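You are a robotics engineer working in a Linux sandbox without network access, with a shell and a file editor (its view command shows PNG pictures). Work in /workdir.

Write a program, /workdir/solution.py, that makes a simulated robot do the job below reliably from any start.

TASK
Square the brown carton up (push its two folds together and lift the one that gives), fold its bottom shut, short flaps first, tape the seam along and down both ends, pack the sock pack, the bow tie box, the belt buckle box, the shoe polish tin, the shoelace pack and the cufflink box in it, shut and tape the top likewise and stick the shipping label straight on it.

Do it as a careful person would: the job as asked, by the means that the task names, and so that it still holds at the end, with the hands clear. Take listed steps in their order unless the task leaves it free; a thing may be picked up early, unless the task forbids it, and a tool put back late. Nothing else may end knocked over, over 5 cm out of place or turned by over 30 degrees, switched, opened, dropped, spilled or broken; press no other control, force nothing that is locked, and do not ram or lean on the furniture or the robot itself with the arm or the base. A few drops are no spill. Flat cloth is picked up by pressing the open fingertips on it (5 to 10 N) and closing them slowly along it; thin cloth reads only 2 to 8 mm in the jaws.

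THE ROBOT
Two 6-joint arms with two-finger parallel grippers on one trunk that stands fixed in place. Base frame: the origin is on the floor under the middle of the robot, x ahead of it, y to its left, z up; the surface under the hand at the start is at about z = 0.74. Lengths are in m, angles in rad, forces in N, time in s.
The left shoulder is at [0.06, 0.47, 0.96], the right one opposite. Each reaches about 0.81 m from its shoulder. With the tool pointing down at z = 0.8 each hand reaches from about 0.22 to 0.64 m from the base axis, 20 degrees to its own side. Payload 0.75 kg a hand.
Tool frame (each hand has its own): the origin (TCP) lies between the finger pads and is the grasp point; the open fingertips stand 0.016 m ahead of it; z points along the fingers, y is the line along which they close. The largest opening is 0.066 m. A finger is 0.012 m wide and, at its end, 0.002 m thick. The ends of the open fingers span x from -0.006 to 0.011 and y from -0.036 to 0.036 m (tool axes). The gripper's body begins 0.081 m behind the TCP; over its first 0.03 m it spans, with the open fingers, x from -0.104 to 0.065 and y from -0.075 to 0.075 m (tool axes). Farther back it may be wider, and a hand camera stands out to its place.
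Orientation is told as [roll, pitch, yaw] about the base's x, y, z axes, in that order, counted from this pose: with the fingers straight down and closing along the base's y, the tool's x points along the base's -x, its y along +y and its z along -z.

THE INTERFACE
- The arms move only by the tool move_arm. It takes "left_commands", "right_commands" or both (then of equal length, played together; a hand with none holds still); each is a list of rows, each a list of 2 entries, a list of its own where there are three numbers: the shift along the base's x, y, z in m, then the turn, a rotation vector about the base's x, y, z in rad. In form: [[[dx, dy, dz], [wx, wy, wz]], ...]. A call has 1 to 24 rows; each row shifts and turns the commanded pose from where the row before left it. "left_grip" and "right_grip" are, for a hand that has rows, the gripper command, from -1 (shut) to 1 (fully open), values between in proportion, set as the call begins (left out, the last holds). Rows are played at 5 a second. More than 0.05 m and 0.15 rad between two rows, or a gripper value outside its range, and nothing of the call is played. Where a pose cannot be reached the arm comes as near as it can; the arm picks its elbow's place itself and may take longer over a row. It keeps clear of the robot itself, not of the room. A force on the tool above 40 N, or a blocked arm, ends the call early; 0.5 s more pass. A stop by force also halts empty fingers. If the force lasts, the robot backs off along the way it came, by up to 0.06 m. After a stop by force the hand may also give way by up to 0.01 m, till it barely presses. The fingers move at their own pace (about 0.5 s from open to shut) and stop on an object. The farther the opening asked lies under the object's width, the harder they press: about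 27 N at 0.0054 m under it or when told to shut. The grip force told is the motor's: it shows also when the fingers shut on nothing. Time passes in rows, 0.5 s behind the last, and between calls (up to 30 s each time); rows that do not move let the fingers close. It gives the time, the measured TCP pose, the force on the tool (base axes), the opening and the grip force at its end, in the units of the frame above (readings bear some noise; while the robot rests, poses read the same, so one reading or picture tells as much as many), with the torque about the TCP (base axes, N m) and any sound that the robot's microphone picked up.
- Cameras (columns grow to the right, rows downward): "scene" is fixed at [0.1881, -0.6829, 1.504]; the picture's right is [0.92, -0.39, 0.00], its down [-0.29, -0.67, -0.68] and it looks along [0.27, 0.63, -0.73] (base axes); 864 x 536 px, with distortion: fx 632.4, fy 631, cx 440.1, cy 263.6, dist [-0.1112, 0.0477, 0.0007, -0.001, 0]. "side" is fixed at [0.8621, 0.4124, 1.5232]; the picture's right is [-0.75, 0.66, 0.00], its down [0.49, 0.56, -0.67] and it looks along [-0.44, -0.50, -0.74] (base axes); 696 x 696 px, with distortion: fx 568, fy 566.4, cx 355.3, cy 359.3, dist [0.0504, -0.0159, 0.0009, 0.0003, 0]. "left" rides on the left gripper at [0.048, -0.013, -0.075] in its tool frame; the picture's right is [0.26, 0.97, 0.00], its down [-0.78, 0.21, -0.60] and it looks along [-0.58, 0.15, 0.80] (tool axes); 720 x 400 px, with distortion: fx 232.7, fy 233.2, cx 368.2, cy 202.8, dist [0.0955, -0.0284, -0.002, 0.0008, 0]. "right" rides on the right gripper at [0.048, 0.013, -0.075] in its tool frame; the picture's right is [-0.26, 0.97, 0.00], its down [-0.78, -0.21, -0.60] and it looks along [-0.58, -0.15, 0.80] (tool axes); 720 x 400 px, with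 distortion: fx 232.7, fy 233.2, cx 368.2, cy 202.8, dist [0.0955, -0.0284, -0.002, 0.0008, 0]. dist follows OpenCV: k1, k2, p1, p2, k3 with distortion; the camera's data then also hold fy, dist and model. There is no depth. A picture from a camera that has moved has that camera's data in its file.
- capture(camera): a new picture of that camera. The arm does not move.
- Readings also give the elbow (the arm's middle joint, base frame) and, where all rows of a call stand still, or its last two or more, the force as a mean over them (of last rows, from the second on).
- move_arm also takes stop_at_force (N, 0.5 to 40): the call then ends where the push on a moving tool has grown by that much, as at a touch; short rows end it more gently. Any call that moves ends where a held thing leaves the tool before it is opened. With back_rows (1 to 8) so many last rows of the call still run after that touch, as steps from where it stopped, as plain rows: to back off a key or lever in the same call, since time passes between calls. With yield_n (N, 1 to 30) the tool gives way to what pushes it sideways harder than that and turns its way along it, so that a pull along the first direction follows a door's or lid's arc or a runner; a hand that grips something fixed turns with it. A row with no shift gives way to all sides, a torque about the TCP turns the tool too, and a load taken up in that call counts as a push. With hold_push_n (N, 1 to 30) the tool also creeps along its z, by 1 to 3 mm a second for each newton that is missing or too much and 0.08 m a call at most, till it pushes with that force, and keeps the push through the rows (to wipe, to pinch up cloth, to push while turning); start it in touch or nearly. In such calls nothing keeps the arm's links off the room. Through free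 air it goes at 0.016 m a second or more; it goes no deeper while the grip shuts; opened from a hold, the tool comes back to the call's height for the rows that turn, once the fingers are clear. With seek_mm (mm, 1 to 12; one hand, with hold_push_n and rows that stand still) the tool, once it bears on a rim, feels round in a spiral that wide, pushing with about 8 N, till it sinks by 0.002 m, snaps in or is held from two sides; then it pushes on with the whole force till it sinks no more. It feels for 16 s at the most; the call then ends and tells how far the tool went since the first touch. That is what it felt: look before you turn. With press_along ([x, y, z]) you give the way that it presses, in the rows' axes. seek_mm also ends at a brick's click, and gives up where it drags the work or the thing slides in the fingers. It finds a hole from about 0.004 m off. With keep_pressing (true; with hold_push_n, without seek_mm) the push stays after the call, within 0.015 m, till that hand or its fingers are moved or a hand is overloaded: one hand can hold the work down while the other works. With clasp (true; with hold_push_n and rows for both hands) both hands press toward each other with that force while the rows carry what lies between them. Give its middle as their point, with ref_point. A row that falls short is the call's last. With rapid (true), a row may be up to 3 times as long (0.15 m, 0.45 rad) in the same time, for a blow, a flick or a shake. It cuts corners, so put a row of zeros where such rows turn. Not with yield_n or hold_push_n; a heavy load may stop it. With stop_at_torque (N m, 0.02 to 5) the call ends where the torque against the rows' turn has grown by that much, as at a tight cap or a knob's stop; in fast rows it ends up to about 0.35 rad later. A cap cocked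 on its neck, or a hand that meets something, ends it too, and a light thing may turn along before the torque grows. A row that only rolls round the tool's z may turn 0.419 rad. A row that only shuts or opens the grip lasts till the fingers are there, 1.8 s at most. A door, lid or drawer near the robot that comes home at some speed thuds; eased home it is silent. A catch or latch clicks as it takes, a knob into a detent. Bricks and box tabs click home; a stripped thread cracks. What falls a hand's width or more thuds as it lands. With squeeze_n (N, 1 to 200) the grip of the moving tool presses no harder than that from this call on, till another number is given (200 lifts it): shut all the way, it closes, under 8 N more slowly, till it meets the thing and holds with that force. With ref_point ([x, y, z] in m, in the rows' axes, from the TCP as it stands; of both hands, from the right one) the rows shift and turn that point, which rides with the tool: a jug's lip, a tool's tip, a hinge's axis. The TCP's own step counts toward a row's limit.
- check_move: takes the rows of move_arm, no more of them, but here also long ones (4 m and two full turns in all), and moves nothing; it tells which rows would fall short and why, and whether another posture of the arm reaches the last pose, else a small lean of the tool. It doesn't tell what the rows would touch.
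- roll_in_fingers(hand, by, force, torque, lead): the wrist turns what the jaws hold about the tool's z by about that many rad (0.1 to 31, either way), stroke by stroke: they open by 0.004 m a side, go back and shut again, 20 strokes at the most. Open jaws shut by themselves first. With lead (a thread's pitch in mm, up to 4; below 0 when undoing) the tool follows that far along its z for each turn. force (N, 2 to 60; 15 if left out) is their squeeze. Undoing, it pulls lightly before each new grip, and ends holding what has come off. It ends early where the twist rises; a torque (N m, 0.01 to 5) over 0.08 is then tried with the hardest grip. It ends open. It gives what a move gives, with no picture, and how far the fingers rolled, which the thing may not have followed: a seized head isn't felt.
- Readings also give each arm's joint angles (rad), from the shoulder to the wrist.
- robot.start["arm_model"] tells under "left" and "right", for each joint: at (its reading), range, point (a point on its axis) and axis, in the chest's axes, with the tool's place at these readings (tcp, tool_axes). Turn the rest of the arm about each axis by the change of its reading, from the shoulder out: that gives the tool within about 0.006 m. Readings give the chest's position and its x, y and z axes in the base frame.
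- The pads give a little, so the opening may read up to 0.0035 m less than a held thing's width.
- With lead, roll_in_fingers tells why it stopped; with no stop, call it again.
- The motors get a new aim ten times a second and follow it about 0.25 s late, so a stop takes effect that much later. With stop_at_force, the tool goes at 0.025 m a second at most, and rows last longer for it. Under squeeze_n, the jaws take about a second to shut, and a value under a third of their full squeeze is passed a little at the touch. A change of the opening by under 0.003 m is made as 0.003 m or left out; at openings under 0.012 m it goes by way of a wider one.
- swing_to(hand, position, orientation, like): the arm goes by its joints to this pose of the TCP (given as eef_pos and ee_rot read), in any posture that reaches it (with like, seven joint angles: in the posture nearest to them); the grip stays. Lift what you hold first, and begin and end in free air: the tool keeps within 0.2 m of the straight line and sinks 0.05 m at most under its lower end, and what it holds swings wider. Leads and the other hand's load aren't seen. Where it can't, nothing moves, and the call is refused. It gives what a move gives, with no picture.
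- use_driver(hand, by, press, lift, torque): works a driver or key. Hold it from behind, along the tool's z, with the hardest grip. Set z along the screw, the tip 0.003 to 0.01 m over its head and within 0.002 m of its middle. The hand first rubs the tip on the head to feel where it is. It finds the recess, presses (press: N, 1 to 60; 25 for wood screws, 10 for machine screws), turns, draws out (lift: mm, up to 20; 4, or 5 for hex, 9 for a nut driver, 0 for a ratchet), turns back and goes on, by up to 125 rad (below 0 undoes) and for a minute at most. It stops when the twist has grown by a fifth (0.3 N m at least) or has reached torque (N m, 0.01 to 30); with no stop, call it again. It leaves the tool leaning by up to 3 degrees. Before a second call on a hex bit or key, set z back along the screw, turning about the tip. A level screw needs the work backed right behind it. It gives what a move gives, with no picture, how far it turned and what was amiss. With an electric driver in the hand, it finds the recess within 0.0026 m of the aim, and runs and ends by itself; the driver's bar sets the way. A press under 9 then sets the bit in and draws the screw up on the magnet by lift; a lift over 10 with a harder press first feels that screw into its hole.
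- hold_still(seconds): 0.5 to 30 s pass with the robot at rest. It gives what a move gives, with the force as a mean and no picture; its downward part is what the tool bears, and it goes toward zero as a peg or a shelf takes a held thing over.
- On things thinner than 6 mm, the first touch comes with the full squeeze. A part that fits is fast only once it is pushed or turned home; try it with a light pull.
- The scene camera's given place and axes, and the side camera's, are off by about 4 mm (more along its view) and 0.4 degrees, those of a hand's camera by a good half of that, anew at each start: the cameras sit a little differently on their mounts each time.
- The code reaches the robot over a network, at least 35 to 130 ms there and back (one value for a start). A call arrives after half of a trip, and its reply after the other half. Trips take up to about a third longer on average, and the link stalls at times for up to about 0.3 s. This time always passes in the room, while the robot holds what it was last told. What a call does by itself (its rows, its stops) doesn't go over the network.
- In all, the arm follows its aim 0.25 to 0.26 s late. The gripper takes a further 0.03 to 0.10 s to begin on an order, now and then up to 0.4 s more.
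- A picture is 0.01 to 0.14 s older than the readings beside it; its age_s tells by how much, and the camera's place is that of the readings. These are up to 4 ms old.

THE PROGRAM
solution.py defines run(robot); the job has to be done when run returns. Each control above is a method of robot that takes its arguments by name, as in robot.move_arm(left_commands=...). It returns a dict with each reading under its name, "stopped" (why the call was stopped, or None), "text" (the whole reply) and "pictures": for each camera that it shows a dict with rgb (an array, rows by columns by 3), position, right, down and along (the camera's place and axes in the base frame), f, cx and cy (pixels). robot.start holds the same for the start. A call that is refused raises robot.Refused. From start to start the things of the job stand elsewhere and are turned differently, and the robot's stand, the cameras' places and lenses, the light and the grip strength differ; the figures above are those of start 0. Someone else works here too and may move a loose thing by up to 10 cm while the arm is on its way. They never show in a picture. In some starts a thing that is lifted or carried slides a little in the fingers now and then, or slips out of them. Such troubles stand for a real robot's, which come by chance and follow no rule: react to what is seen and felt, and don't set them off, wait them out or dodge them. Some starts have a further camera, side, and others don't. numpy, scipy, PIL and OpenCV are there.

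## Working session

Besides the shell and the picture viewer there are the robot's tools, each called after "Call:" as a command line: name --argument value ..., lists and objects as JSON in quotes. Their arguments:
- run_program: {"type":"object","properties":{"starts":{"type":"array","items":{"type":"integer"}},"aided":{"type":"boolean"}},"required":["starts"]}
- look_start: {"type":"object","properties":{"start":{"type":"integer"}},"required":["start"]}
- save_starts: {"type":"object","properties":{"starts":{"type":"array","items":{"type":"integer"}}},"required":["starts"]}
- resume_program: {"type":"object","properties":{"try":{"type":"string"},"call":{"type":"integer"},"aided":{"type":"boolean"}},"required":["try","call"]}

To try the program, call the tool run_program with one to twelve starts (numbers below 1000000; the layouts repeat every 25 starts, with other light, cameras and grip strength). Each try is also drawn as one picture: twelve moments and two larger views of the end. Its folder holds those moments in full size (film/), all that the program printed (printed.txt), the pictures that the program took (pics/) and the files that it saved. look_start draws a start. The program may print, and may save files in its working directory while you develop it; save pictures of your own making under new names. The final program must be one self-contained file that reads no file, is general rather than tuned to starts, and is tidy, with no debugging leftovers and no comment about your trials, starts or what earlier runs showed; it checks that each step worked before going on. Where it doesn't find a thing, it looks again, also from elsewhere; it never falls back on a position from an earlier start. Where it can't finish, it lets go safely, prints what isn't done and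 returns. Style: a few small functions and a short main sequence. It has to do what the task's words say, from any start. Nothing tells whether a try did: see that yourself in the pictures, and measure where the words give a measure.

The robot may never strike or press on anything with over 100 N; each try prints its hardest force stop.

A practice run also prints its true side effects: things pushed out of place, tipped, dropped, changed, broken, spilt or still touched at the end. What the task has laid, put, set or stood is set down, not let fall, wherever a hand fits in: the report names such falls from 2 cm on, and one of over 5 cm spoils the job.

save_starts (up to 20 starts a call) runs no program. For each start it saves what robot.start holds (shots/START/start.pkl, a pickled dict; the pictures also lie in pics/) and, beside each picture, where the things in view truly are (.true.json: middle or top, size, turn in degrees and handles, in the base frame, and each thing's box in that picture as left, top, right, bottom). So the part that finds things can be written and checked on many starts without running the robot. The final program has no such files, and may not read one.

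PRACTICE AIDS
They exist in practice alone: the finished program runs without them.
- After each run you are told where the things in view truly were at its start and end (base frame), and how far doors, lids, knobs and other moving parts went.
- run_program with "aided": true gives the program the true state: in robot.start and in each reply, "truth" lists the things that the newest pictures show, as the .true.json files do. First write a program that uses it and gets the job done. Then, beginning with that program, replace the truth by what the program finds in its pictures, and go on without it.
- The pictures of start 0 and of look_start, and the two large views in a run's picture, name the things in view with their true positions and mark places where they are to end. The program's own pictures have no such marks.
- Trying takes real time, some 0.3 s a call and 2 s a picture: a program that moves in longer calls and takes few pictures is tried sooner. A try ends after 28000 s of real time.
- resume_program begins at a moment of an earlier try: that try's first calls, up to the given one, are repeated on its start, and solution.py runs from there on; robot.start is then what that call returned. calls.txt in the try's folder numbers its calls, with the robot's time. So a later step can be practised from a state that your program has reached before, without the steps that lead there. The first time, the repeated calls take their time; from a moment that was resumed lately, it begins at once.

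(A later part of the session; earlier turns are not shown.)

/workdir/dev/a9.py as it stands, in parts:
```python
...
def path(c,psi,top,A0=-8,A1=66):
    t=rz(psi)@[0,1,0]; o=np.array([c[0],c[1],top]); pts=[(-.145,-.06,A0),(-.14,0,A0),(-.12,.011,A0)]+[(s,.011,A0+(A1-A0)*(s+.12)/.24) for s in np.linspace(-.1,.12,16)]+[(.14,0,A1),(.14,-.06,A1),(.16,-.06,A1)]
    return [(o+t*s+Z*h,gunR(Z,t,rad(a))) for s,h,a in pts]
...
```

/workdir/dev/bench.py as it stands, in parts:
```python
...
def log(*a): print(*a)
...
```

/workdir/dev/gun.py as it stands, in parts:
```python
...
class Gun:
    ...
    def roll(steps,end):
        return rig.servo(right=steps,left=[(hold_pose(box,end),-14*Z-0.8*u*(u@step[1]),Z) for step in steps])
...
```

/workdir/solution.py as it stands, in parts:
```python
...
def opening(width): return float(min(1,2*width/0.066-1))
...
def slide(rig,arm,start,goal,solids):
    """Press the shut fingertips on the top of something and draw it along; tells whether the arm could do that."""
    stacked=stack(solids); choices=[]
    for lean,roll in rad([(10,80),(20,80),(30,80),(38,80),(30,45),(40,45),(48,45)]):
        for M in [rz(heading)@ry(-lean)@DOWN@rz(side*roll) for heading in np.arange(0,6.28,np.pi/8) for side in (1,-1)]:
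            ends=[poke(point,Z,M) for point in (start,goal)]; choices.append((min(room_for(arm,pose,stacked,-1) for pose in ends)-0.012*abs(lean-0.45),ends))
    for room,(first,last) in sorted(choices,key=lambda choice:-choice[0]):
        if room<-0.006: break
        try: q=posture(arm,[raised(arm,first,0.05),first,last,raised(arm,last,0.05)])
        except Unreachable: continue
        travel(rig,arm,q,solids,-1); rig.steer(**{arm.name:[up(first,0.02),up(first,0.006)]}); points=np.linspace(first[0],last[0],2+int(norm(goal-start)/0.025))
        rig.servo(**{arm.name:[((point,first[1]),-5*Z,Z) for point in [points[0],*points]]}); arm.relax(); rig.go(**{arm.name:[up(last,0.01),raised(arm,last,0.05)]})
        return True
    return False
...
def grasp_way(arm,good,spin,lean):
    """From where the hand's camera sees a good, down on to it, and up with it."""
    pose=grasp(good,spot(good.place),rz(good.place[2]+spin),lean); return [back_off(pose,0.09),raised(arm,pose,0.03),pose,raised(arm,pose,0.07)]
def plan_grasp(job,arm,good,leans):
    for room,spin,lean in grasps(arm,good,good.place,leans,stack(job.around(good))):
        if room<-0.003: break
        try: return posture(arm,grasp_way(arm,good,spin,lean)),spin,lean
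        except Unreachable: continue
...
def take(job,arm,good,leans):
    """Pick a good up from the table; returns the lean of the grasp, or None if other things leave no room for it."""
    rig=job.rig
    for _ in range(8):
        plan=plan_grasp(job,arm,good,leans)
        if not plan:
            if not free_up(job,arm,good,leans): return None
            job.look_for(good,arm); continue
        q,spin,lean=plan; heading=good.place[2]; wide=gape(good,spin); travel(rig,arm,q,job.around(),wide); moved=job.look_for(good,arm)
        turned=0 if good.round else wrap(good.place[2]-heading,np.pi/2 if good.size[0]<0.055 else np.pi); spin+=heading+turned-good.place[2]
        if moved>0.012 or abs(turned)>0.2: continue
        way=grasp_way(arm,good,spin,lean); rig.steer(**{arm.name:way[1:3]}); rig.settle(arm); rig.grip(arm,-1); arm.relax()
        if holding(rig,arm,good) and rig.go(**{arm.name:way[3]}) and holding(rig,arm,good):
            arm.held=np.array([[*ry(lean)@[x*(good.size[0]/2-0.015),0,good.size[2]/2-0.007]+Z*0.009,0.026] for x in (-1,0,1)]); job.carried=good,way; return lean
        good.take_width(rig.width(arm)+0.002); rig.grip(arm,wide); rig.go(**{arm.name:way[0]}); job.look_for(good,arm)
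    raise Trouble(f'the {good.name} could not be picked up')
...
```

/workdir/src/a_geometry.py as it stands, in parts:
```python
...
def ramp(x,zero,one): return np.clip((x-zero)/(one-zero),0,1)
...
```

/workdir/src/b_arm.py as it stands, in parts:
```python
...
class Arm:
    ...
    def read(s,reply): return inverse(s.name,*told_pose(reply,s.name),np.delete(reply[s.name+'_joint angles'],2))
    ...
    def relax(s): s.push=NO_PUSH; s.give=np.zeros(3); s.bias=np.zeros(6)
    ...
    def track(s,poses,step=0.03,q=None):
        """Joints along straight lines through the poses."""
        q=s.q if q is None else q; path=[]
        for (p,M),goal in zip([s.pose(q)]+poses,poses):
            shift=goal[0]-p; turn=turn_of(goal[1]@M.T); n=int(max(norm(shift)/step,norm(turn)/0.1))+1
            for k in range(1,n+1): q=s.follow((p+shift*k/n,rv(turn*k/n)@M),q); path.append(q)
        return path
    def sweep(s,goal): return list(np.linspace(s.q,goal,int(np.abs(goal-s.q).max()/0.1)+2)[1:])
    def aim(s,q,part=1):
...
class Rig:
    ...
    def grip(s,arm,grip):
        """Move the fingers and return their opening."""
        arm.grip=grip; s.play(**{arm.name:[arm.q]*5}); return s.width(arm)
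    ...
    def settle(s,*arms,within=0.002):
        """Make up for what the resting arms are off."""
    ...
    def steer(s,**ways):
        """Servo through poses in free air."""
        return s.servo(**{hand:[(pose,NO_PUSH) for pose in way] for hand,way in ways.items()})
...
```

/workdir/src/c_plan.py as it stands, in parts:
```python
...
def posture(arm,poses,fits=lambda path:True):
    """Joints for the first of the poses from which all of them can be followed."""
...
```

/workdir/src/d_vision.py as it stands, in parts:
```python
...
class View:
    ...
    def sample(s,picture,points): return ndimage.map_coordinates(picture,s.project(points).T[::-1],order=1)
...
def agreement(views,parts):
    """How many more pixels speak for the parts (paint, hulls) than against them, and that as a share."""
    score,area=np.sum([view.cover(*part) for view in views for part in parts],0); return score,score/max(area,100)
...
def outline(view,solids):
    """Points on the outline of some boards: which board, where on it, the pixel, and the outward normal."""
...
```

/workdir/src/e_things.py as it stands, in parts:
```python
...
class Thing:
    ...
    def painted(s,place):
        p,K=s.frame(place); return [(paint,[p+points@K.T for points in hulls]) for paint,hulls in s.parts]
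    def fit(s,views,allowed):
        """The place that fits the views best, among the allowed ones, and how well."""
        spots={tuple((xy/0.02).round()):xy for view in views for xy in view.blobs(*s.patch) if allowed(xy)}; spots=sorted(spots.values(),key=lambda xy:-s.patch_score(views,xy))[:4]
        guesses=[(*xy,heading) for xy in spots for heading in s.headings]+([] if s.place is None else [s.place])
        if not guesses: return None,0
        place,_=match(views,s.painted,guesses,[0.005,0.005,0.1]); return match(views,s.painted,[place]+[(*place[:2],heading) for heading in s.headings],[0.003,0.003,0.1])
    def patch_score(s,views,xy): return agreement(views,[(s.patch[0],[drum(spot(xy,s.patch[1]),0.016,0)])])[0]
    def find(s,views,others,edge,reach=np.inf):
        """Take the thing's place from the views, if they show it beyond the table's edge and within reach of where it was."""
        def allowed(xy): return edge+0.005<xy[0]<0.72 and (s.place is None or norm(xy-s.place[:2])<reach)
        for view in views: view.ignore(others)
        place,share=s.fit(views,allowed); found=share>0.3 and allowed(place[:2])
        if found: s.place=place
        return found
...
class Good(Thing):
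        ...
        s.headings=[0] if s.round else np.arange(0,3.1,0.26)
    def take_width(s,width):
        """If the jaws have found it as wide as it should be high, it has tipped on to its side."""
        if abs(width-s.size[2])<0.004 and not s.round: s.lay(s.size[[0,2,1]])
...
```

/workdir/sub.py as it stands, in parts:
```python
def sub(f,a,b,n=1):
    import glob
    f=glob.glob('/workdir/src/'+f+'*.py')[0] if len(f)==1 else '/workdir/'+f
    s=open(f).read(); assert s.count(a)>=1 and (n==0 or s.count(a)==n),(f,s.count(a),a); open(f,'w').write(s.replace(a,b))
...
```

```bash
cd /workdir; cat src/j_tape.py src/k_label.py src/z_main.py; cat mk; cat dev/h.py dev/h2.py; cat dry ls2 lg rows
```

```text
SECTION='Taping'
ROLLER=0.011; END=LONG/2+BOARD
class Seat:
    """How the gun sits in the right hand: turned about the line of the jaws, and slid along and across its handle.
    Points of the held gun are given from the middle of its roller."""
    def __init__(s,arm,slip=(0,0,0)):
        s.slip=np.array(slip); s.grip=np.array([-0.188+slip[1],0.034,-0.003+slip[2]]); s.M=ry(-rad(37)-slip[0])@DOWN@rz(np.pi); s.arm=arm
    def hand(s,p,G): return p+G@s.grip,G@s.M
    def in_tool(s,points): return (points-s.grip)@s.M
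    def load(s):
        """Tell the arm what it now holds."""
        spheres=np.array([[0,0,0,.03],[-.103,.059,0,.06],[-.045,.025,0,.035],[-.24,.034,0,.016],[-.285,.034,0,.016]])
        s.arm.held=np.column_stack([s.in_tool(spheres[:,:3]),spheres[:,3]]); s.arm.lever=s.in_tool(np.zeros(3)); s.arm.load=s.in_tool(np.array([-0.11,0.045,0])),3.0; return s
    def over(s,box,along,height,lean):
        """Hand pose that puts the roller there in the seam's plane, with the handle leant forward by some degrees."""
        return s.hand(*box.at(np.array([0,along,height+BOARD/2]),rx(-rad(lean))@np.column_stack([-Z,-Y,-X])))
def measure_seat(rig):
    """See how the gun hangs, with the left hand's camera looking at it along the seam."""
    views=[rig.shoot('scene'),rig.shoot('left')]; p,M=rig.at(rig.right); handle,roll=(hulls[0] for _,hulls in Gun.parts[:2])
    web=np.vstack([drum(Gun.roller,ROLLER+0.001,0.024),drum([0.04,-0.035,0.029],0.001,0.024)])
    def model(slip):
        seat=Seat(rig.right,slip); placed=[p+seat.in_tool(points-Gun.roller)@M.T for points in (handle,roll,web)]; return [(BLUE,placed[:1]),(CARD,placed[1:])]
    slip,share=match(views,model,[(turn,0,0.004) for turn in np.arange(-0.2,0.6,0.1)],[0.05,0.003,0.003])
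    if share<0.3 or rig.width(rig.right)<0.012: raise Trouble('the tape gun has slipped from the hand')
    return Seat(rig.right,slip).load()
def gun_way(arm,gun,place,heights):
    """Poses that hold the lying gun by its handle, nose up above the table, and the joints for the first of them."""
    p,K=gun.frame(place); p,M=Seat(arm).hand(p+K@gun.roller,K)
    for turn in rad([0,4,-4,7,-7,10,-10,14,-14]):
        way=[(p+Z*height,rz(turn)@rv(-4.5*max(height,0)*K@Y)@M) for height in heights]
        try: return way,posture(arm,way,lambda path:np.abs(path[:,[3,5]]).max()<2.92 and path[:,4].min()>0.16)
        except Unreachable: continue
    raise Unreachable('the tape gun is out of reach')
def take_gun(job):
    rig=job.rig; right=rig.right; gun=job.gun
    for _ in range(4):
        travel(rig,right,gun_way(right,gun,gun.place,(0.06,0,0.08))[1],job.around(),0.6)
        if job.look_for(gun,right)>0.015: continue
        gun.home=gun.place if gun.home is None else gun.home; way,_=gun_way(right,gun,gun.place,(0.06,0,0.08)); rig.go(0.01,right=way[1]); rig.settle(right)
        if 0.015<rig.grip(right,-1)<0.026 and Seat(right).load() and rig.go(0.012,right=way[2]) and rig.width(right)>0.015: return
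        right.let_go(); rig.grip(right,0.6); rig.go(right=way[0])
    raise Trouble('the tape gun could not be picked up')
def put_gun(job):
    """Lay the gun back where it was first taken from."""
    rig=job.rig; right=rig.right; gun=job.gun; Seat(right).load(); way,q=gun_way(right,gun,gun.home,(0.09,0.004,-0.002,0.06))
    travel(rig,right,q,job.around(gun)); rig.go(0.012,right=way[1]); right.let_go(); rig.go(0.01,right=way[2]); rig.grip(right,0.6); rig.go(right=way[3])
    gun.place=gun.home; job.look_for(gun,right)
def hold_pose(box,astride,height=0):
    """The left hand's pose that holds the long flaps down: astride the seam near its end, or beside the tape."""
    point,M=([0,0.08,0],tool([0,-1,-1],X)) if astride else ([0.045,0,0],attitude(170,-0.45,-0.35))
    return box.at(*poke(point+Z*(height+BOARD/2),Z,M))
def hold_down(job,astride):
    rig=job.rig; box=job.box; top=0.075 if astride else 0.04; travel(rig,rig.left,[hold_pose(box,astride,top),hold_pose(box,astride)],job.around(job.gun),1 if astride else -1)
    rig.servo(left=[(hold_pose(box,astride,height),-Z*astride*np.interp(height,[0,0.04,0.055],[11,7,0])) for height in np.arange(top-0.02,0,-0.015)])
    rig.servo(left=[(hold_pose(box,astride),-Z*(14 if astride else 9),Z)]*2); box.flaps[::2]=90
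def brace(rig,force):
    """Have the holding hand also push sideways, against the roller."""
    rig.left.push=force+Z*rig.left.push[2]; return rig.go(left=rig.left.pose())
def lift_hold(job):
    left=job.rig.left; left.relax(); job.rig.go(left=up(left.pose(),0.05)); job.park(left)
def roll_up(rig,at,ahead):
    """Feel for the far end wall, which pries the jaws a little, and roll up it and on to the first half of the seam."""
    right=rig.right; rig.steer(right=[at(-END-0.03,-0.02,-8),at(-END-0.03,-0.058,-8),at(-END-0.02,-0.058,-8)]); shut=rig.width(right); brace(rig,-2*ahead)
    for reach in np.arange(-END-0.016,-END+0.03,0.004):
        if not rig.servo(right=[(at(reach,-0.058,-8),np.interp(reach+END,[-0.012,0],[0,4])*ahead)]): return False
        if rig.width(right)-shut>0.00025: break
    if not rig.servo(right=[(at(reach+0.001*k,height,-8),np.interp(height,[0,0.012],[4,0])*ahead) for k,height in enumerate(np.linspace(-0.047,0.019,7))]): return False
    right.relax(); rig.steer(right=[at(reach+0.011,0.019,-8)]*2); right.relax()
    return rig.servo(right=[(at(along,ROLLER,np.interp(along,[-0.12,0],[-8,0])),-6*Z,Z) for along in np.r_[reach+0.011,np.linspace(reach+0.011,0.03,9)]])
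def roll_down(job,at,ahead):
    """Roll along the rest of the seam while the holding hand changes its place, and down the near end wall."""
    rig=job.rig; right=rig.right; lift_hold(job)
    if not rig.servo(right=[(at(along,ROLLER,np.interp(along,[0.04,0.115],[0,63])),-5*Z,Z) for along in np.linspace(0.045,END-0.008,6)]): return False
    hold_down(job,False); right.bias=np.zeros(6)
    if not rig.servo(right=[(at(END+0.002,ROLLER,63),-3*Z),(at(END+0.012,0.008,63),NO_PUSH),(at(END+0.017,-0.004,63),NO_PUSH)]): return False
    right.bias=np.zeros(6); brace(rig,4*ahead)
    return rig.servo(right=[(at(END+ROLLER,height,63),-6*ahead,ahead) for height in (-0.004,-0.006,-0.018,-0.031,-0.044,-0.058)])
def lay_tape(job):
    """Roll one strip up the far end wall, along the seam and down the near end wall, and snap it off there."""
    rig=job.rig; right=rig.right; box=job.box; K=rz(box.place[2]); seat=Seat(right)
    def at(*where): return seat.over(box,*where)
    travel(rig,right,[at(-END-0.03,0.03,-8),at(-END-0.03,-0.06,-8),at(-END,ROLLER,-8),at(0,ROLLER,0),at(END,ROLLER,63),at(END+0.03,-0.06,63)],job.around(job.gun))
    seat=measure_seat(rig); laid=roll_up(rig,at,K@Y) and roll_down(job,at,K@Y); right.relax(); brace(rig,NO_PUSH)
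    if laid: p,M=at(END+0.04,-0.055,63); rig.go(0.012,right=(p,M)); rig.go(right=(p+K@[-0.11,0.01,0.02],M))
    else: p,M=right.pose(); rig.go(right=(p+K@[-0.11,0,0.05],M))
    lift_hold(job)
def shows_tape(view,points,normal):
    """Whether the two inner ones of four points on a face differ as tape does from the card at the two outer ones."""
    if not view.sees(points).all() or unit(view.position-points[1])@normal<0.15: return False
    colours=np.log(np.column_stack([view.sample(channel,points) for channel in cv2.split(view.colour)])); sides=colours[::3]; change=colours[1:3,None]-sides
    return bool((sides[:,0]-sides[:,2]>0.2).all() and (norm(change)>0.13).all() and (change[:,:,0]>-0.15).all())
def tape_gaps(box,views):
    """At how many points of the seam, and of the end walls below it, no view shows tape."""
    K=rz(box.place[2]); line=[(along,BOARD/2,Z) for along in np.linspace(-0.11,0.11,12)]+[(end*END,-depth,end*Y) for end in (-1,1) for depth in (0.014,0.024,0.034)]
    rows=[(box.at(np.array([0,along,height]))[0]+np.outer([-0.055,-0.006,0.006,0.055],K@X),K@normal) for along,height,normal in line]
    return sum(not any(shows_tape(view,*row) for view in views) for row in rows)
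def taped(job):
    rig=job.rig; box=job.box; job.look_at_box(2,40); views=[rig.shoot('scene')]
    for arm,along,stands in ((rig.left,END,[(0.17,0,0.17,0)]),(rig.right,-END,[(0.05,-0.19,0.13,0)]),(rig.right,-0.03,SPYING),(rig.left,0.03,SPYING),(rig.right,-END,[(0.08,-0.17,0.19,0)])):
        views+=look(rig,arm,box.at(np.array([0,along,-0.01]))[0],stands,job.around()); job.park(arm)
        if not tape_gaps(box,views): return True
    return False
def tape(job):
    for _ in range(3):
        hold_down(job,True); job.look_at_box(2,2,['right']); take_gun(job); lay_tape(job); put_gun(job)
        if taped(job): return
    raise Trouble('the tape does not cover the seam and both ends')
SECTION='The label'
PINCH=0.014; BESIDE=0.042
def label_grasp(label,spin,flip,pitch,back=0,lift=0):
    """The left hand's pose at the label's free end, or some way back from it."""
    p,K=label.frame(); M=K@ry(pitch)@rz(spin)@tool(X,flip*Z); return p+K@[PINCH-label.size[0]/2-back,0,label.height+lift]-M@TIP,M
def label_lay(box,spin,flip,slope,back=0):
    """The left hand's pose while the label's far end rests in its place beside the seam and the label has that slope."""
    free=(Label.size[0]-PINCH)*0.985; M=rz(-np.pi/2)@ry(rad(31)/np.cos(spin)**0.5)@rz(spin)@tool(X,flip*Z)
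    tip=np.array([BESIDE,free*np.cos(rad(slope))-Label.size[0]/2+back,BOARD/2+0.003+free*np.sin(rad(slope))+0.3*back]); return box.at(tip-M@TIP,M)
def take_label(job):
    """Draw the label off its feeder; returns the spin and the flip of the grasp."""
    rig=job.rig; left=rig.left; label=job.label; travel(rig,left,PARK,job.around()); job.look_for(label,left,True); stacked=stack(job.around(label))
    def way(*grip): return [label_grasp(label,*grip,*step) for step in ((0.04,0),(0.02,0),(0,0),(0.01,0.002),(0.04,0.012),(0.07,0.06),(0.08,0.12))]
    def merit(grip): return min(room_for(left,pose,stacked,-0.3) for pose in way(*grip)[::2])-0.01*abs(grip[0])-0.01*grip[2]
    grip=max([(spin,flip,pitch) for spin in rad(np.arange(-60,61,15)) for flip in (1,-1) for pitch in rad([18,28,38])],key=merit)
    if merit(grip)<-0.015: raise Trouble('there is no room to take the label')
    poses=way(*grip); travel(rig,left,poses,job.around(),-0.3); rig.settle(left); rig.steer(left=poses[1:3]); rig.settle(left); rig.grip(left,-1); rig.go(0.01,left=poses[3:])
    left.held=np.array([[0,0,0.05,0.045],[0,-0.02*grip[1],0.09,0.045]]); return grip[:2]
def dab_pose(box,x,y,height=0): return box.at(*poke(np.array([BESIDE+x,y,BOARD/2+height]),Z,attitude(0,0.55,0.15)))
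def dab(job,x,y):
    """Press the right fingertips on the label at a point given from its middle."""
    rig=job.rig; rig.right.push=NO_PUSH; rig.go(right=up(rig.right.pose(),0.012)); rig.steer(right=[dab_pose(job.box,x,y,0.01)])
    rig.right.push=-7*Z; rig.go(right=[dab_pose(job.box,x,y)]*3)
def lay_label(job,grip):
    """Lower the label on to the carton from its far end, pin it there, let go and dab it down all over."""
    rig=job.rig; left,right=rig.left,rig.right; box=job.box; way=[label_lay(box,*grip,slope) for slope in (42,32,22,12,7)]
    travel(rig,left,[up(way[0],0.03)]+way,job.around(job.label)); rig.settle(left); rig.steer(left=way); left.let_go()
    travel(rig,right,[dab_pose(box,0,-0.045,0.04),dab_pose(box,0,-0.045),dab_pose(box,0,0.05)],job.around(job.label),-1); dab(job,0,-0.045); dab(job,0,-0.02)
    rig.grip(left,-0.75); left.relax(); rig.go(0.005,left=[label_lay(box,*grip,7,0.06),up(label_lay(box,*grip,7,0.06),0.04)]); job.park(left)
    for y in np.linspace(-0.046,0.046,5):
        for x in (-0.024,0,0.024): dab(job,x,y)
    right.relax(); rig.go(right=up(right.pose(),0.05))
def label_skew(job):
    """By how many degrees the label on the carton is off the line of the seam, or None if it does not show there."""
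    rig=job.rig; job.look_at_box(1,1); box=job.box; views=look(rig,rig.right,box.at(X*BESIDE)[0],SPYING,job.around()); job.park()
    def model(x): return [(LIGHT,[corners((*box.at(np.array([x[0],x[1],BOARD/2]),rz(x[2])),np.r_[Label.size[::-1]/2,0]))])]
    (across,along,skew),share=match(views+[rig.shoot('scene')],model,[(BESIDE,0,0)],[0.005,0.005,0.05])
    return np.degrees(abs(skew)) if share>0.5 and np.hypot(across-BESIDE,along)<0.04 else None
def stick_label(job):
    for _ in range(3):
        if job.label.skew is None: lay_label(job,take_label(job)); job.label.skew=label_skew(job)
    if job.label.skew is None: raise Trouble('the label does not show on the carton')
    if job.label.skew>5: raise Trouble(f'the label sits {job.label.skew:.0f} degrees askew')
SECTION='The job'
STEPS=[('find the things',survey),('square the carton',square),('stand it bottom up',stand_up),('spread the bottom flaps',set_up),('fold the bottom shut',shut_flaps),('tape the bottom',tape),
       ('lay it down',lay_down),('stand it top up',stand_up),('spread the top flaps',set_up),('pack the goods',pack),('fold the top shut',shut_flaps),('tape the top',tape),
       ('stick the label on',stick_label)]
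def withdraw(job):
    """Put back whatever the hands hold, and take them away from the table."""
    rig=job.rig; left,right=rig.left,rig.right
        if len(right.held) and rig.width(right)>0.012: put_gun(job)
        if job.carried: put_back(job)
    for arm in (left,right):
        with contextlib.suppress(Exception): arm.let_go(); arm.relax(); rig.grip(arm,max(arm.grip,0)); job.park(arm)
def do(job,step):
    """Do a step; if it meets trouble, take the hands away, look afresh and try it once more."""
    try: step(job)
    except (Trouble,job.rig.robot.Refused):
        withdraw(job)
        if job.box: job.look_at_box(10,30)
        step(job)
def run(robot):
    job=Job(robot)
    for done,(_,step) in enumerate(STEPS):
        try: do(job,step)
        except Exception as trouble: print(f'Stopped because {trouble}. Not done:',', '.join(name for name,_ in STEPS[done:])); break
    withdraw(job)
#!/bin/bash
# mk [STOP] [RUN STEP]: dev build; EXP=file appends an experiment
cd /workdir; R=None; [ -n "$2" ] && R="('$2',$3)"
{ cat src/*.py; echo "RESUME=$R; STOP=${1:-99}; SNAP='$SNAP'"; cat dev/h.py $EXP; } > solution.py; python3 -m py_compile solution.py
# ---- dev harness
import sys, os, pickle, json, glob, time, traceback
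LOG=open('log.txt','w'); np.set_printoptions(precision=3,suppress=True,linewidth=220); deg=np.degrees
def log(*a): print(*a,file=LOG); LOG.flush()
TRUTH={}; FRESH={}; COUNT=[0]; _call=Rig.call
def _logged(s,name,**kw):
    try: r=_call(s,name,**kw)
    except s.robot.Refused as e: COUNT[0]+=1; log(COUNT[0],'!! refused',name,str(e)[:150]); raise
    COUNT[0]+=1
    for t in r.get('truth',[]): TRUTH[t['name']]=t; FRESH[t['name']]=COUNT[0]
    for h,a in s.arms.items():
        if h+'_commands' in kw or kw.get('hand')==h:
            q=a.read(r); p,M=a.pose(q); p0,M0=a.pose()
            log(COUNT[0],name[0],h[0],'at',p,'err',np.round((p-p0)*1000).astype(int),'rot',np.round(turn_of(M@M0.T)*1000).astype(int),'push',np.round(a.push,1),'w',r[h+'_width'],'q',np.round(q,2),'F',r[h+'_force'])
    extra=[l for l in r['text'].split('\n') if l and not l.startswith(('left_','right_','chest','clock','left joints allow','right joints allow','stops so far'))]
    if extra==['heard: rip']: log('   rip')
    elif extra: log('   !!',COUNT[0],str(extra)[:200])
    return r
Rig.call=_logged
def now(n): return TRUTH[n] if n in TRUTH and COUNT[0]-FRESH[n]<25 else None
def true_box():
    f=lambda *ns:' '.join(('%.0f'%now('brown carton '+n)['now'] if now('brown carton '+n) else '.') for n in ns); c=now('brown carton'); W=('front','left','back','right')
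    return f"{c and (c['centre'],c['yaw'],c['tilt'])} wall {f('right wall')} bot {f(*[w+' bottom flap' for w in W])} top {f(*[w+' top flap' for w in W])}"
def watch(name,after,owner=None):
    f=getattr(owner,name) if owner else globals().get(name)
    if f is None: return
    def g(*a,**k):
        t=time.process_time(); out=f(*a,**k)
        try: after(out,time.process_time()-t,*a,**k)
        except Exception as e: log('## watch failed',name,repr(e))
        return out
    setattr(owner,name,g) if owner else globals().__setitem__(name,g)
SHARE=[0]
watch('fit_outline',lambda out,t,*a:SHARE.__setitem__(0,out[1]))
def box_error(box):
    c=now('brown carton')
    if not c: return ''
    m=min((b[0] for b in box.boards()[::6]),key=lambda m:norm(m-c['centre'])); return f"ERR {np.round((m-c['centre'])*1000).astype(int)} {wrap(deg(box.place[2])-c['yaw']-90,180):.1f}"
watch('find',lambda out,t,box,views,*a:log('##',COUNT[0],'box',int(out),'U' if box.upright else 'L',f'{SHARE[0]:.2f} {t:.0f}s',box.place[:2],f'{deg(box.place[2]):.1f} c{deg(box.corner):.0f}',np.round(box.flaps).astype(int),box_error(box),'|',true_box()),Carton)
watch('calibrate',lambda out,t,rig,box,views:log('##',COUNT[0],'cal',out,f'{SHARE[0]:.2f} {t:.0f}s n={len(views)}',box.place,box_error(box),'\n',*[f'{np.round(e*1000).astype(int)}\n' for e in (rig.left.errors,rig.right.errors,rig.scene_errors)]))
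if os.path.exists('/workdir/dev/h2.py'): exec(open('/workdir/dev/h2.py').read())
class Pickler(pickle.Pickler):
    def persistent_id(s,o):
        if isinstance(o,type) and o.__name__ in globals() and globals()[o.__name__] is o and o.__name__!='Rotation': return o.__name__
class Unpickler(pickle.Unpickler):
    def persistent_load(s,n): return globals()[n]
def checkpoint(job,k):
    rig=job.rig; robot,reply=rig.robot,rig.reply; rig.robot=None; rig.reply={a:b for a,b in reply.items() if a!='pictures'}; views=job.__dict__.pop('views',None)
    with open(f'ck_{k}.pkl','wb') as f: Pickler(f).dump((COUNT[0],job,TRUTH,FRESH))
    rig.robot,rig.reply=robot,reply
def restore(run,k):
    with open(sorted(glob.glob(f'/workdir/runs/{run}*/ck_{k}.pkl'))[0],'rb') as f: COUNT[0],job,T,F=Unpickler(f).load()
    TRUTH.update(T); FRESH.update(F)
    for g in job.goods: g.__dict__.update({k:v for n in shopping_list() if n.name==g.name for k,v in n.__dict__.items()})
    return job
_shoot=Rig.shoot; SHOTS=[]
def _kept(s,name):
    r=s.robot.capture(camera=name); COUNT[0]+=1; log(COUNT[0],'capture',name); c=r['pictures'][name]
    for t in r.get('truth',[]): TRUTH[t['name']]=t; FRESH[t['name']]=COUNT[0]
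    with open('shots.pkl','ab') as f: pickle.dump((COUNT[0],name,{k:w for k,w in s.reply.items() if k not in('pictures','text','truth')},{k:w for k,w in c.items() if k!='rgb'},int(c['rgb'][::7,::7].sum()),r.get('truth',[])),f)
    return View(s,name,c)
Rig.shoot=_kept
_play=Rig.play
def _snapped(s,**paths):
    out=_play(s,**paths); f=sys._getframe(1); names=[]
    while f: names.append(f.f_code.co_name); f=f.f_back
    if SNAP and SNAP.split(':')[0] in names and not {'travel','look_at_box','look_for'}&set(names):
        for cam in (SNAP.split(':')[1:] or ['scene']): s.shoot(cam)
        log('#t',COUNT[0],true_box())
    return out
Rig.play=_snapped
def run(robot):
    first=0
    if RESUME: job=restore(*RESUME); job.rig.robot=robot; first=RESUME[1]
    else: job=Job(robot)
    t0=time.time()
    for k in range(first,min(len(STEPS),STOP)):
        name,step=STEPS[k]; checkpoint(job,k); log('## STEP',k,name,'at call',COUNT[0],f'{time.time()-t0:.0f}s')
        try: do(job,step)
        except Exception as e:
            log('## FAILED',k,name,repr(e),'\n',''.join(traceback.format_exc().splitlines(True)[-14:])); print('FAILED',k,name,repr(e)); checkpoint(job,'fail')
            if 'dry' in os.getcwd(): raise
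            for n in ('scene','left','right'): job.rig.shoot(n)
            withdraw(job); return
    checkpoint(job,k+1); STOP>50 and withdraw(job); log('## END at call',COUNT[0],f'{time.time()-t0:.0f}s'); print('done',k)
def thing_error(s):
    t=TRUTH.get({'tape gun':'blue tape gun','label':'shipping label'}.get(s.name,s.name))
    if not t or s.place is None: return ''
    p,K=s.frame(); yaw=t['yaw']
    if s.name=='tape gun': p=p+K@[-0.041,-0.008,0]; period=360
    elif s.name=='label': yaw+=90; period=180
    else: period=1e-3 if s.round else 90 if s.size[0]<0.06 else 180
    return f"ERR {np.round((p-t['centre'])[:2]*1000).astype(int)} {wrap(deg(s.place[2])-yaw,period):.0f}"
watch('match',lambda out,t,*a:SHARE.__setitem__(0,out[1]))
watch('find',lambda out,t,s,views,*a:log('##',COUNT[0],s.name,out,f'{SHARE[0]:.2f} {t:.1f}s',s.place,thing_error(s)),Thing)
watch('measure_seat',lambda out,t,*a:log('##',COUNT[0],'seat',out.slip,f'{SHARE[0]:.2f}'))
_withdraw=withdraw
def withdraw(job):
    if sys.exc_info()[1]: log('## TROUBLE',COUNT[0],repr(sys.exc_info()[1]),'>'.join(f.name for f in traceback.extract_tb(sys.exc_info()[2])))
    _withdraw(job)
for _n in ('tape_gaps','label_skew','is_packed','put_aside','free_up','slide','set_down','take','roll_up','roll_down'): watch(_n,lambda out,t,*a,_n=_n:log('##',COUNT[0],_n,out,*[x.name for x in a if isinstance(x,Good)],f'{t:.0f}s'))
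watch('box_moved',lambda out,t,*a:log('##',COUNT[0],'moved',out),Job)
#!/bin/bash
# dry [LAST]: all layouts
cd /workdir; export LAST=${1:-99}
python3 dev/dry2.py 0 1 2 3 4 5 6 7 8 9 10 11 12 > /tmp/d1.txt 2>&1 &  python3 dev/dry2.py 13 14 15 16 17 18 19 20 21 22 23 24 > /tmp/d2.txt 2>&1; wait; cat /tmp/d1.txt /tmp/d2.txt
#!/bin/bash
# ls2 RUN : short summary
cd /workdir; ./lg $1 | grep -v -E ' (take|put_aside|free_up|set_down True|moved False|roll_(up|down) True|slide True) ' | awk '!(/ERR/ && !/ box [0-9]/ && !/ cal / && /True 0\.[4-9]/)' | sed 's/([^|]*\], \(-\?[0-9.]*\), [0-9]*) //; s/ \+/ /g; s/0\.\([0-9]\)/.\1/g' | cut -c1-${W:-170}
#!/bin/bash
# lg [RUN] : summary lines of a run's log
cd /workdir; d=$(ls -d runs/${1}* | tail -1); echo $d; grep -A${2:-0} -E '##|!!' $d/log.txt | grep -v '^--' | cut -c1-${W:-230}; grep -A14 '## FAILED' $d/log.txt | grep -E 'File|Error' | tail -5 | cut -c1-150
#!/bin/bash
# rows RUN A B [q]: log rows
cd /workdir; awk -v a=$2 -v b=$3 '{n=($1=="##"||$1=="!!"||$1=="#t")?$2:$1; if(n+0>0)c=n+0} c>=a&&c<=b' $(ls -d runs/$1*|tail -1)/log.txt | { [ -z "$4" ] && sed 's/ q \[[^]]*\]//' || cat; } | tr -s ' ' | sed 's/\[ /[/g;s/ \]/]/g;s/0\.\([0-9]\)/.\1/g;s/push \[-\?0\. -\?0\. -\?0\.\] //;s/ rot \[[^]]*\]//' | cut -c1-${W:-150}
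```

```bash
cd /workdir; cat dev/g6.py; cat dev/lib.py | head -60; cat dev/bench.py; ls runs | tail -20; ./ls2 075 | tail -50
```

```text
exec(open('/workdir/dev/lib.py').read())
job=restore('075',9); S={s[0]:s for s in shots('075')}; g=[g for g in job.goods if 'buckle' in g.name][0]; ims=[]; ims2=[]
for c in (766,773,779,803,767):
    v=view_of(job.rig,S[c]); m=v.project(spot(g.place,0.02))[0]; w=70 if v.name!='scene' else 40; x0,y0=int(m[0]-w),max(0,int(m[1]-w)); W=np.s_[y0:y0+2*w,x0:x0+2*w]
    ims.append(cv2.resize(sketch(v,[corners(g.solids()[0])] if c==803 else [])[W],(350,350),interpolation=cv2.INTER_CUBIC)); ims2.append(cv2.resize(((v.likeness(PRINT)[W]+1)*127).astype(np.uint8),(350,350)))
montage(ims+ims2,5,350)
import glob,os,json,pickle,sys
os.makedirs('/tmp/off',exist_ok=True); os.chdir('/tmp/off')
for f in sorted(glob.glob('/workdir/src/*.py')): exec(compile(open(f).read(),f,'exec'))
RESUME=None; SNAP=''; exec(open('/workdir/dev/h.py').read()); os.chdir('/workdir')
class Start:
    class Refused(Exception): pass
    def __init__(s,k): s.start=pickle.load(open(f'/workdir/shots/{k}/start.pkl','rb'))
def truth0(k):
    T={}
    for f in glob.glob(f'/workdir/shots/{k}/pics/*.true.json'):
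        for t in json.load(open(f))['things']: T[t['name']]=t
    return T
def shots(run):
    """[(call,name,reply,picture,truth)] of a run"""
    d=sorted(glob.glob(f'/workdir/runs/{run}*'))[-1]; out=[]; f=open(d+'/shots.pkl','rb'); pics={}
    for p in sorted(glob.glob(d+'/pics/*.png')): pics.setdefault(p.split('_')[-1][:-4],[]).append(p)
    while True:
        try: out.append(pickle.load(f))
        except EOFError: break
    for name in pics:
        mine=[s for s in out if s[1]==name]
        for s,p in zip(mine[::-1],pics[name][::-1]): s[3]['file']=p
    return out
def view_of(rig,s):
    rig.reply=s[2]; rgb=cv2.imread(s[3]['file'])[:,:,::-1].copy(); assert int(rgb[::7,::7].sum())==s[4],s[3]['file']; v=View(rig,s[1],dict(s[3],rgb=rgb)); v.rgb=rgb; v.call=s[0]; return v
def sketch(v,hulls,im=None,col=(0,255,0)):
    im=(255*(v.rgb[:,:,::-1]/255.)**0.8).astype(np.uint8).copy() if im is None else im
    for P in hulls:
        if ((P-v.position)@v.axes[:,2]).min()>0.01: cv2.polylines(im,[cv2.convexHull((np.clip(v.project(P),-2000,2000)*16).astype(np.int32))],True,col,1,cv2.LINE_AA,4)
    return im
def montage(ims,cols,w=480,name='m'):
    h=int(w*ims[0].shape[0]/ims[0].shape[1]); ims=[cv2.resize(i if i.ndim==3 else cv2.cvtColor(i,cv2.COLOR_GRAY2BGR),(w,h),interpolation=cv2.INTER_AREA) for i in ims]
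    while len(ims)%cols: ims.append(ims[0]*0)
    cv2.imwrite(f'/workdir/v/{name}.png',np.vstack([np.hstack(ims[i:i+cols]) for i in range(0,len(ims),cols)]))
def plan_view(job,extra=(),res=0.0016):
    im=np.full((int(0.56/res),int(1.4/res),3),255,np.uint8); px=lambda P:np.column_stack([(0.7-P[:,1])/res,(0.74-P[:,0])/res]).astype(np.int32)
    for b in job.clutter: g=int(230-(b[0][2]+b[2][2]-TABLE)*2000); cv2.fillConvexPoly(im,cv2.convexHull(px(corners(b))),(g,g,g))
    for b in job.around()[len(job.clutter):]: cv2.polylines(im,[cv2.convexHull(px(corners(b)))],True,(0,0,255),1)
    for b in extra: cv2.polylines(im,[cv2.convexHull(px(corners(b)))],True,(255,0,0),1)
    cv2.polylines(im,[px(np.array([[job.edge,-1,0],[job.edge,1,0]]))],False,(0,160,0),1); return im
"""bench.py RUN.. : redo the survey and the re-finds of runs on their pictures"""
exec(open('/workdir/dev/lib.py').read())
import re
def log(*a): print(*a)
only=os.environ.get('ONLY','')
for run in sys.argv[1:]:
    d=sorted(glob.glob(f'runs/{run}*'))[-1]; L=open(d+'/log.txt').read(); S=shots(run); job=restore(run,1 if os.path.exists(d+'/ck_1.pkl') else 'fail'); end=COUNT[0]
    views=[view_of(job.rig,s) for s in S if s[0]<=end][1:]
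    for s in S:
        if s[0]<=end: TRUTH.update({t['name']:t for t in s[5]})
    try: take_stock(job,views)
    except Trouble as e: print(e)
    cv2.imwrite(f'/tmp/off/map{run[:3]}.png',plan_view(job))
    for n,name in re.findall(r'## (\d+) ([a-z ]+) (?:True|False)',L):
        n=int(n); th=[t for t in (job.gun,job.label,*job.goods) if t.name==name]
        if n>end and th and only in name:
            two=[s for s in S if n-2<s[0]<=n]; [TRUTH.update({t['name']:t for t in s[5]}) for s in two]; COUNT[0]=n; t=TRUTH.get(name)
            if t: th[0].place[:2]=np.array(t['centre'][:2])+0.02
            th[0].find([view_of(job.rig,s) for s in two],job.label.solids() if name!='label' else [],job.edge,0.14)
059_start24
060_start24
061_start24
062_start24
063_start24
064_start24
065_start1
065_start13
065_start2
065_start9
066_start9
067_start24
068_start24
069_start24
070_start24
071_start24
072_start24
073_start0
074_start0
075_start0
runs/075_start0
## STEP 0 find the things at call 0 0s
## 39 cal True .95 6s n=15 [ .478 -.166 .001] ERR [-2 4 0] .1 
## STEP 1 square the carton at call 72 67s
## TROUBLE 218 Trouble('the cufflink box could not be picked up') do>square>make_room>clear><genexpr>>g>put_aside>g>take
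## 237 box 205844 L .99 2s [ .478 -.166] .0 c2 [ 1 0 1 -1] ERR [-2 4 0] .0 | wall 2 bot 0 0 0 -0 top 0 0 0 -0
## 267 box 155819 L .86 1s [ .477 -.165] .3 c2 [ 1 0 1 -1] ERR [-3 5 0] .3 | wall 2 bot 0 0 0 -0 top 0 0 . -0
## 267 moved False
## 304 box 202856 L .92 2s [ .472 -.093] .8 c93 [ 1 1 -1 1] ERR [-2 4 0] -.2 | wall 93 bot 0 -0 0 0 top 0 0 0 0
## 304 box 202856 L .92 2s [ .472 -.093] .8 c93 [ 1 1 -1 0] ERR [-2 4 0] -.2 | wall 93 bot 0 -0 0 0 top 0 0 0 0
## 304 box 0 L .19 2s [ .478 -.14 ] .0 c46 [0 0 0 0] ERR [ 3 20 0] -1.0 | wall 93 bot 0 -0 0 0 top 0 0 0 0
## STEP 2 stand it bottom up at call 304 243s
## 335 box 174107 U .77 2s [ .385 -.144] 5.0 c89 [-1 2 4 0] ERR [1 5 0] -.0 | wall 88 bot 0 -0 1 0 top 1 . . 0
## 335 box 0 L .18 2s [ .472 -.093] .8 c93 [ 1 1 -1 1] ERR [174 66 36] -4.2 | wall 88 bot 0 -0 1 0 top 1 . . 0
## STEP 3 spread the bottom flaps at call 335 272s
## 369 box 186805 U .73 2s [ .389 -.074] 54.7 c87 [-15 0 -18 11] ERR [0 4 0] .7 | wall 88 bot -16 -0 -19 0 top 0 . . .
## STEP 4 fold the bottom shut at call 369 301s
## 413 box 176988 U .72 2s [ .385 -.075] 56.6 c88 [-14 94 -21 93] ERR [-4 3 0] .6 | wall 88 bot -16 95 -19 97 top 0 -0 . 0
## 448 box 143081 U .73 2s [ .382 -.077] 57.1 c89 [53 94 49 93] ERR [-2 4 0] .1 | wall 90 bot 52 95 51 97 top 2 . . .
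## STEP 5 tape the bottom at call 448 359s
## 465 box 88770 U .77 1s [ .38 -.076] 58.6 c90 [88 94 91 93] ERR [0 5 0] 1.6 | wall 90 bot 91 95 90 97 top 2 -0 0 .
## 478 seat [ .178 -.006 .001] .45
 !! 537 ['heard: snap']
## 566 box 144766 U .80 2s [ .375 -.068] 6.2 c91 [78 94 85 93] ERR [-1 4 0] .2 | wall 90 bot 91 96 91 97 top 1 -0 . 0
## 572 tape_gaps 3 0s
## 577 tape_gaps 1 0s
## 582 tape_gaps 1 0s
## 588 tape_gaps 1 0s
## 593 tape_gaps 0 0s
## STEP 6 lay it down at call 593 487s
## 632 box 164701 L .86 2s [ .432 -.074] 11.1 c90 [5 2 2 1] ERR [-3 4 0] .1 | wall 90 bot 90 94 90 95 top 1 1 0 0
## 632 box 0 U .42 2s [ .375 -.068] 6.2 c91 [78 94 85 93] ERR [-19 86 -36] 49.2 | wall 90 bot 90 94 90 95 top 1 1 0 0
## STEP 7 stand it top up at call 632 517s
 !! 636 ["right hand out of reach, approached as far as the arm can: row 3 (row 3: the arm would meet the robot's body; short by .004 m and .017 rad)"]
637 !! refused swing_to it found no way there; nothing moved
## 661 box 150643 U .87 1s [ .385 -.147] 4.9 c90 [0 3 3 0] ERR [0 5 1] -.1 | wall 90 bot 90 . 90 94 top -0 1 0 0
## 661 box 144297 L .51 2s [ .433 -.147] 5.2 c89 [ 6 -1 -11 4] ERR [-40 -1 -53] .2 | wall 90 bot 90 . 90 94 top -0 1 0 0
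## STEP 8 spread the top flaps at call 661 545s
## 694 box 161869 U .82 2s [ .383 -.073] 55.7 c89 [-13 1 -18 0] ERR [-2 3 1] .7 | wall 90 bot 90 . 90 . top -19 1 -16 0
## STEP 9 pack the goods at call 694 574s
## TROUBLE 780 Unreachable('the left hand cannot reach [.43 .21 .8 ]') do>pack>stow>g>take>steer>servo>go>track>follow>solve
## 799 box 161094 U .84 2s [ .382 -.073] 55.6 c89 [-13 2 -18 1] ERR [-3 3 1] .6 | wall 90 bot 90 90 90 . top -19 1 -16 0
## FAILED 9 pack the goods Unreachable('the left hand cannot reach [.43 .21 .8 ]') 
## TROUBLE 833 Unreachable('the left hand cannot reach [.43 .21 .8 ]') run>do>pack>stow>g>take>steer>servo>go>track>follow>solve
 File "solution.py", line 145, in go
 File "solution.py", line 105, in track
 File "solution.py", line 89, in follow
 File "solution.py", line 84, in solve
```

```bash
cd /workdir; python3 dev/g6.py
```

```text
(no output)
```

View /workdir/v/m.png

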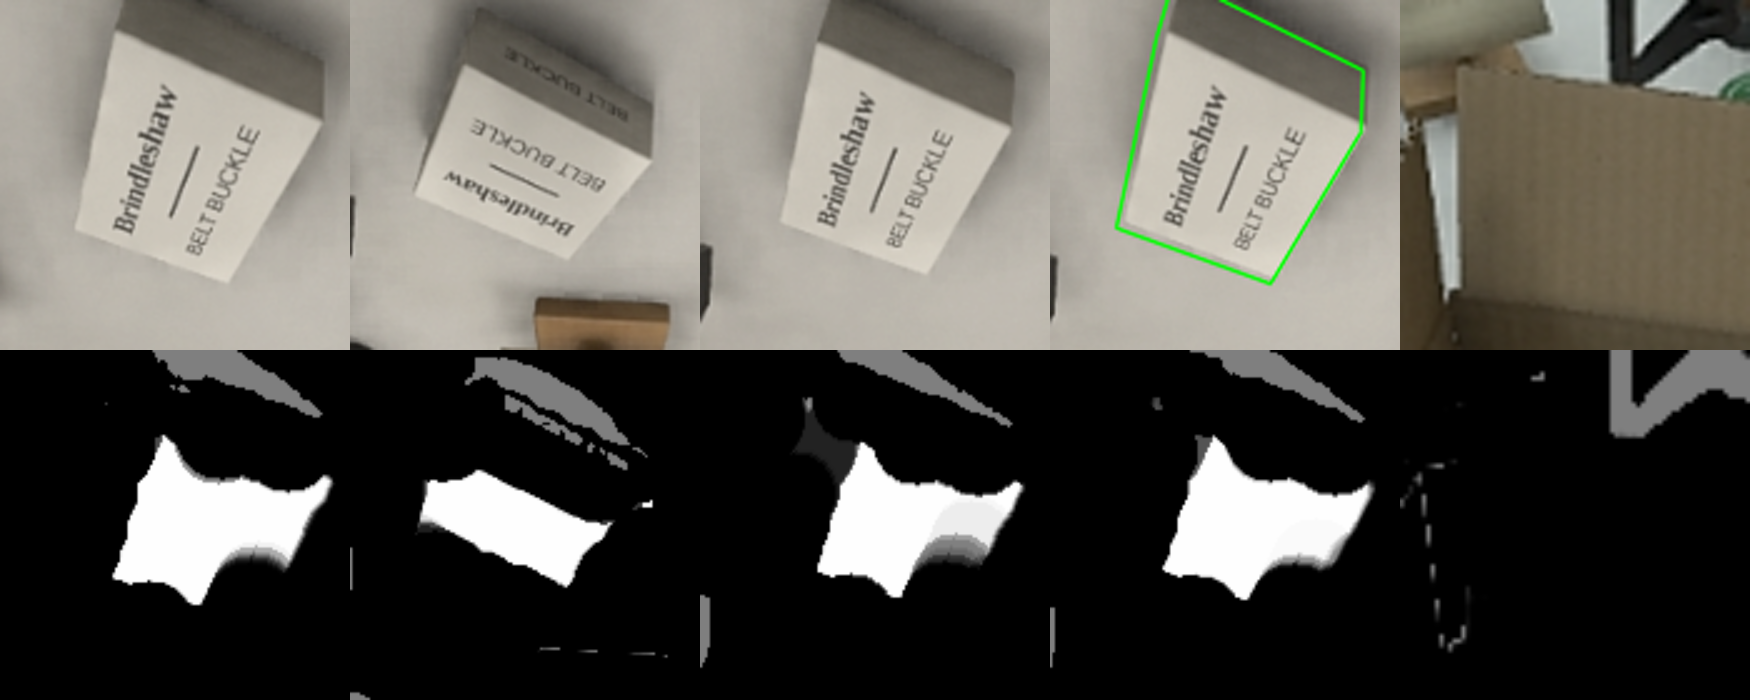

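```bash
cd /workdir; cat sub.py; cat > /tmp/e.py <<'EOF'
exec(open('/workdir/sub.py').read())
sub('g',",(40,45),(48,45)]",",(40,45)]")
sub('e',"""    def take_width(s,width):""","""    def fit(s,views,allowed):
        place,share=super().fit(views,allowed); return s.by_outline(views,place) if s.paint==PRINT and share>0.2 else place,share
    def by_outline(s,views,place):
        \"\"\"The place close by at which the top is brighter than what shows beside it, along most of its outline.\"\"\"
        rim=np.array([np.roll([side,along],axis) for axis in (0,1) for side in (-1,1) for along in np.linspace(-0.85,0.85,8)])
        places=place+np.mgrid[-0.012:0.013:0.002,-0.012:0.013:0.002,0:3.14:0.06].reshape(3,-1).T; turned=np.exp(1j*places[:,2:]); score=0
        def ring(out):
            xy=places[:,:2]@[[1],[1j]]+turned*((rim*s.size[:2]/2+out*np.trunc(rim))@[1,1j]); return np.column_stack([xy.real.ravel(),xy.imag.ravel(),np.full(xy.size,TABLE+s.size[2])])
        rings=ring(-0.0015),ring(0.0015)
        for view in sorted(views,key=lambda view:agreement([view],s.painted(place)))[-4:]:
            inside,outside=(view.sample(np.log(view.colour[:,:,1]),points) for points in rings); score+=ramp(inside-outside,0,0.06).reshape(len(places),-1).sum(1)
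        return places[np.argmax(score)]
    def take_width(s,width):""")
sub('g',"""        try: return posture(arm,grasp_way(arm,good,spin,lean)),spin,lean""","""        try: return posture(arm,grasp_way(arm,good,spin,lean),lambda path:np.abs(path[:,[3,5]]).max()<2.85),spin,lean""")
sub('g',"""        if moved>0.012 or abs(turned)>0.2: continue
        way=grasp_way(arm,good,spin,lean); rig.steer(**{arm.name:way[1:3]}); rig.settle(arm); rig.grip(arm,-1); arm.relax()""",
"""        way=grasp_way(arm,good,spin,lean)
        if moved>0.012 or abs(turned)>0.2 or not arm.can_track(way[1:]): continue
        rig.steer(**{arm.name:way[1:3]}); rig.settle(arm); rig.grip(arm,opening(good.size[1]+0.004)); rig.grip(arm,-1); arm.relax()""")
sub('b',"""    def sweep(s,goal):""","""    def can_track(s,poses):
        try: return bool(s.track(poses))
        except Unreachable: return False
    def sweep(s,goal):""")
EOF
python3 /tmp/e.py; ONLY=buckle python3 dev/bench.py 075 073 067 066 065_start1 065_start2 2>&1 | grep -i -E 'buckle|error|Trace'
```

```text
def sub(f,a,b,n=1):
    import glob
    f=glob.glob('/workdir/src/'+f+'*.py')[0] if len(f)==1 else '/workdir/'+f
    s=open(f).read(); assert s.count(a)>=1 and (n==0 or s.count(a)==n),(f,s.count(a),a); open(f,'w').write(s.replace(a,b))
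def cut(k,a,b,new):
    import glob
    f=glob.glob(f'/workdir/src/{k}*.py')[0] if len(k)==1 else '/workdir/'+k; t=open(f).read(); i=t.index(a); j=t.index(b,i) if b else len(t); open(f,'w').write(t[:i]+new+t[j:])
## 72 belt buckle box True 0.53 2.1s [0.425 0.214 5.762] ERR [-5  2] -1
## 767 belt buckle box True 0.62 0.4s [0.426 0.214 2.619] ERR [-4  2] -1
## 774 belt buckle box True 0.62 0.5s [0.425 0.214 2.658] ERR [-5  2] 1
## 780 belt buckle box True 0.57 0.5s [0.426 0.213 2.676] ERR [-4  1] 2
## 804 belt buckle box True 0.66 0.5s [0.427 0.213 2.655] ERR [-3  1] 1
## 811 belt buckle box True 0.60 0.5s [0.425 0.214 5.78 ] ERR [-5  2] 0
## 817 belt buckle box True 0.65 0.5s [0.426 0.213 2.625] ERR [-4  1] -1
## 824 belt buckle box True 0.61 0.5s [0.425 0.214 2.664] ERR [-5  2] 2
## 830 belt buckle box True 0.57 0.4s [0.426 0.214 2.67 ] ERR [-4  2] 2
## 68 belt buckle box True 0.60 1.8s [0.424 0.215 5.759] ERR [-6  3] -1
## 67 belt buckle box True 0.49 1.8s [0.392 0.275 1.632] ERR [ 2 -2] 1
## 578 belt buckle box True 0.64 0.4s [0.392 0.274 1.644] ERR [ 2 -3] 1
## 582 belt buckle box True 0.75 0.4s [0.387 0.273 1.605] ERR [-3 -4] -1
## 586 belt buckle box True 0.58 0.4s [0.392 0.274 1.676] ERR [ 2 -3] 3
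## 591 belt buckle box True 0.95 0.4s [0.388 0.277 1.652] ERR [-2  0] 2
## 595 belt buckle box True 0.59 0.4s [0.39  0.276 1.607] ERR [ 0 -1] -1
## 600 belt buckle box True 0.94 0.4s [0.39  0.277 1.697] ERR [0 0] 4
## 604 belt buckle box True 0.60 0.4s [0.393 0.276 4.73 ] ERR [ 3 -1] -2
## 609 belt buckle box False 0.00 0.2s [0.41  0.297 4.73 ] ERR [20 20] -2
## 57 belt buckle box True 0.45 1.5s [0.446 0.035 1.637] ERR [ 1 -1] 1
Traceback (most recent call last):
TypeError: '<=' not supported between instances of 'tuple' and 'int'
```

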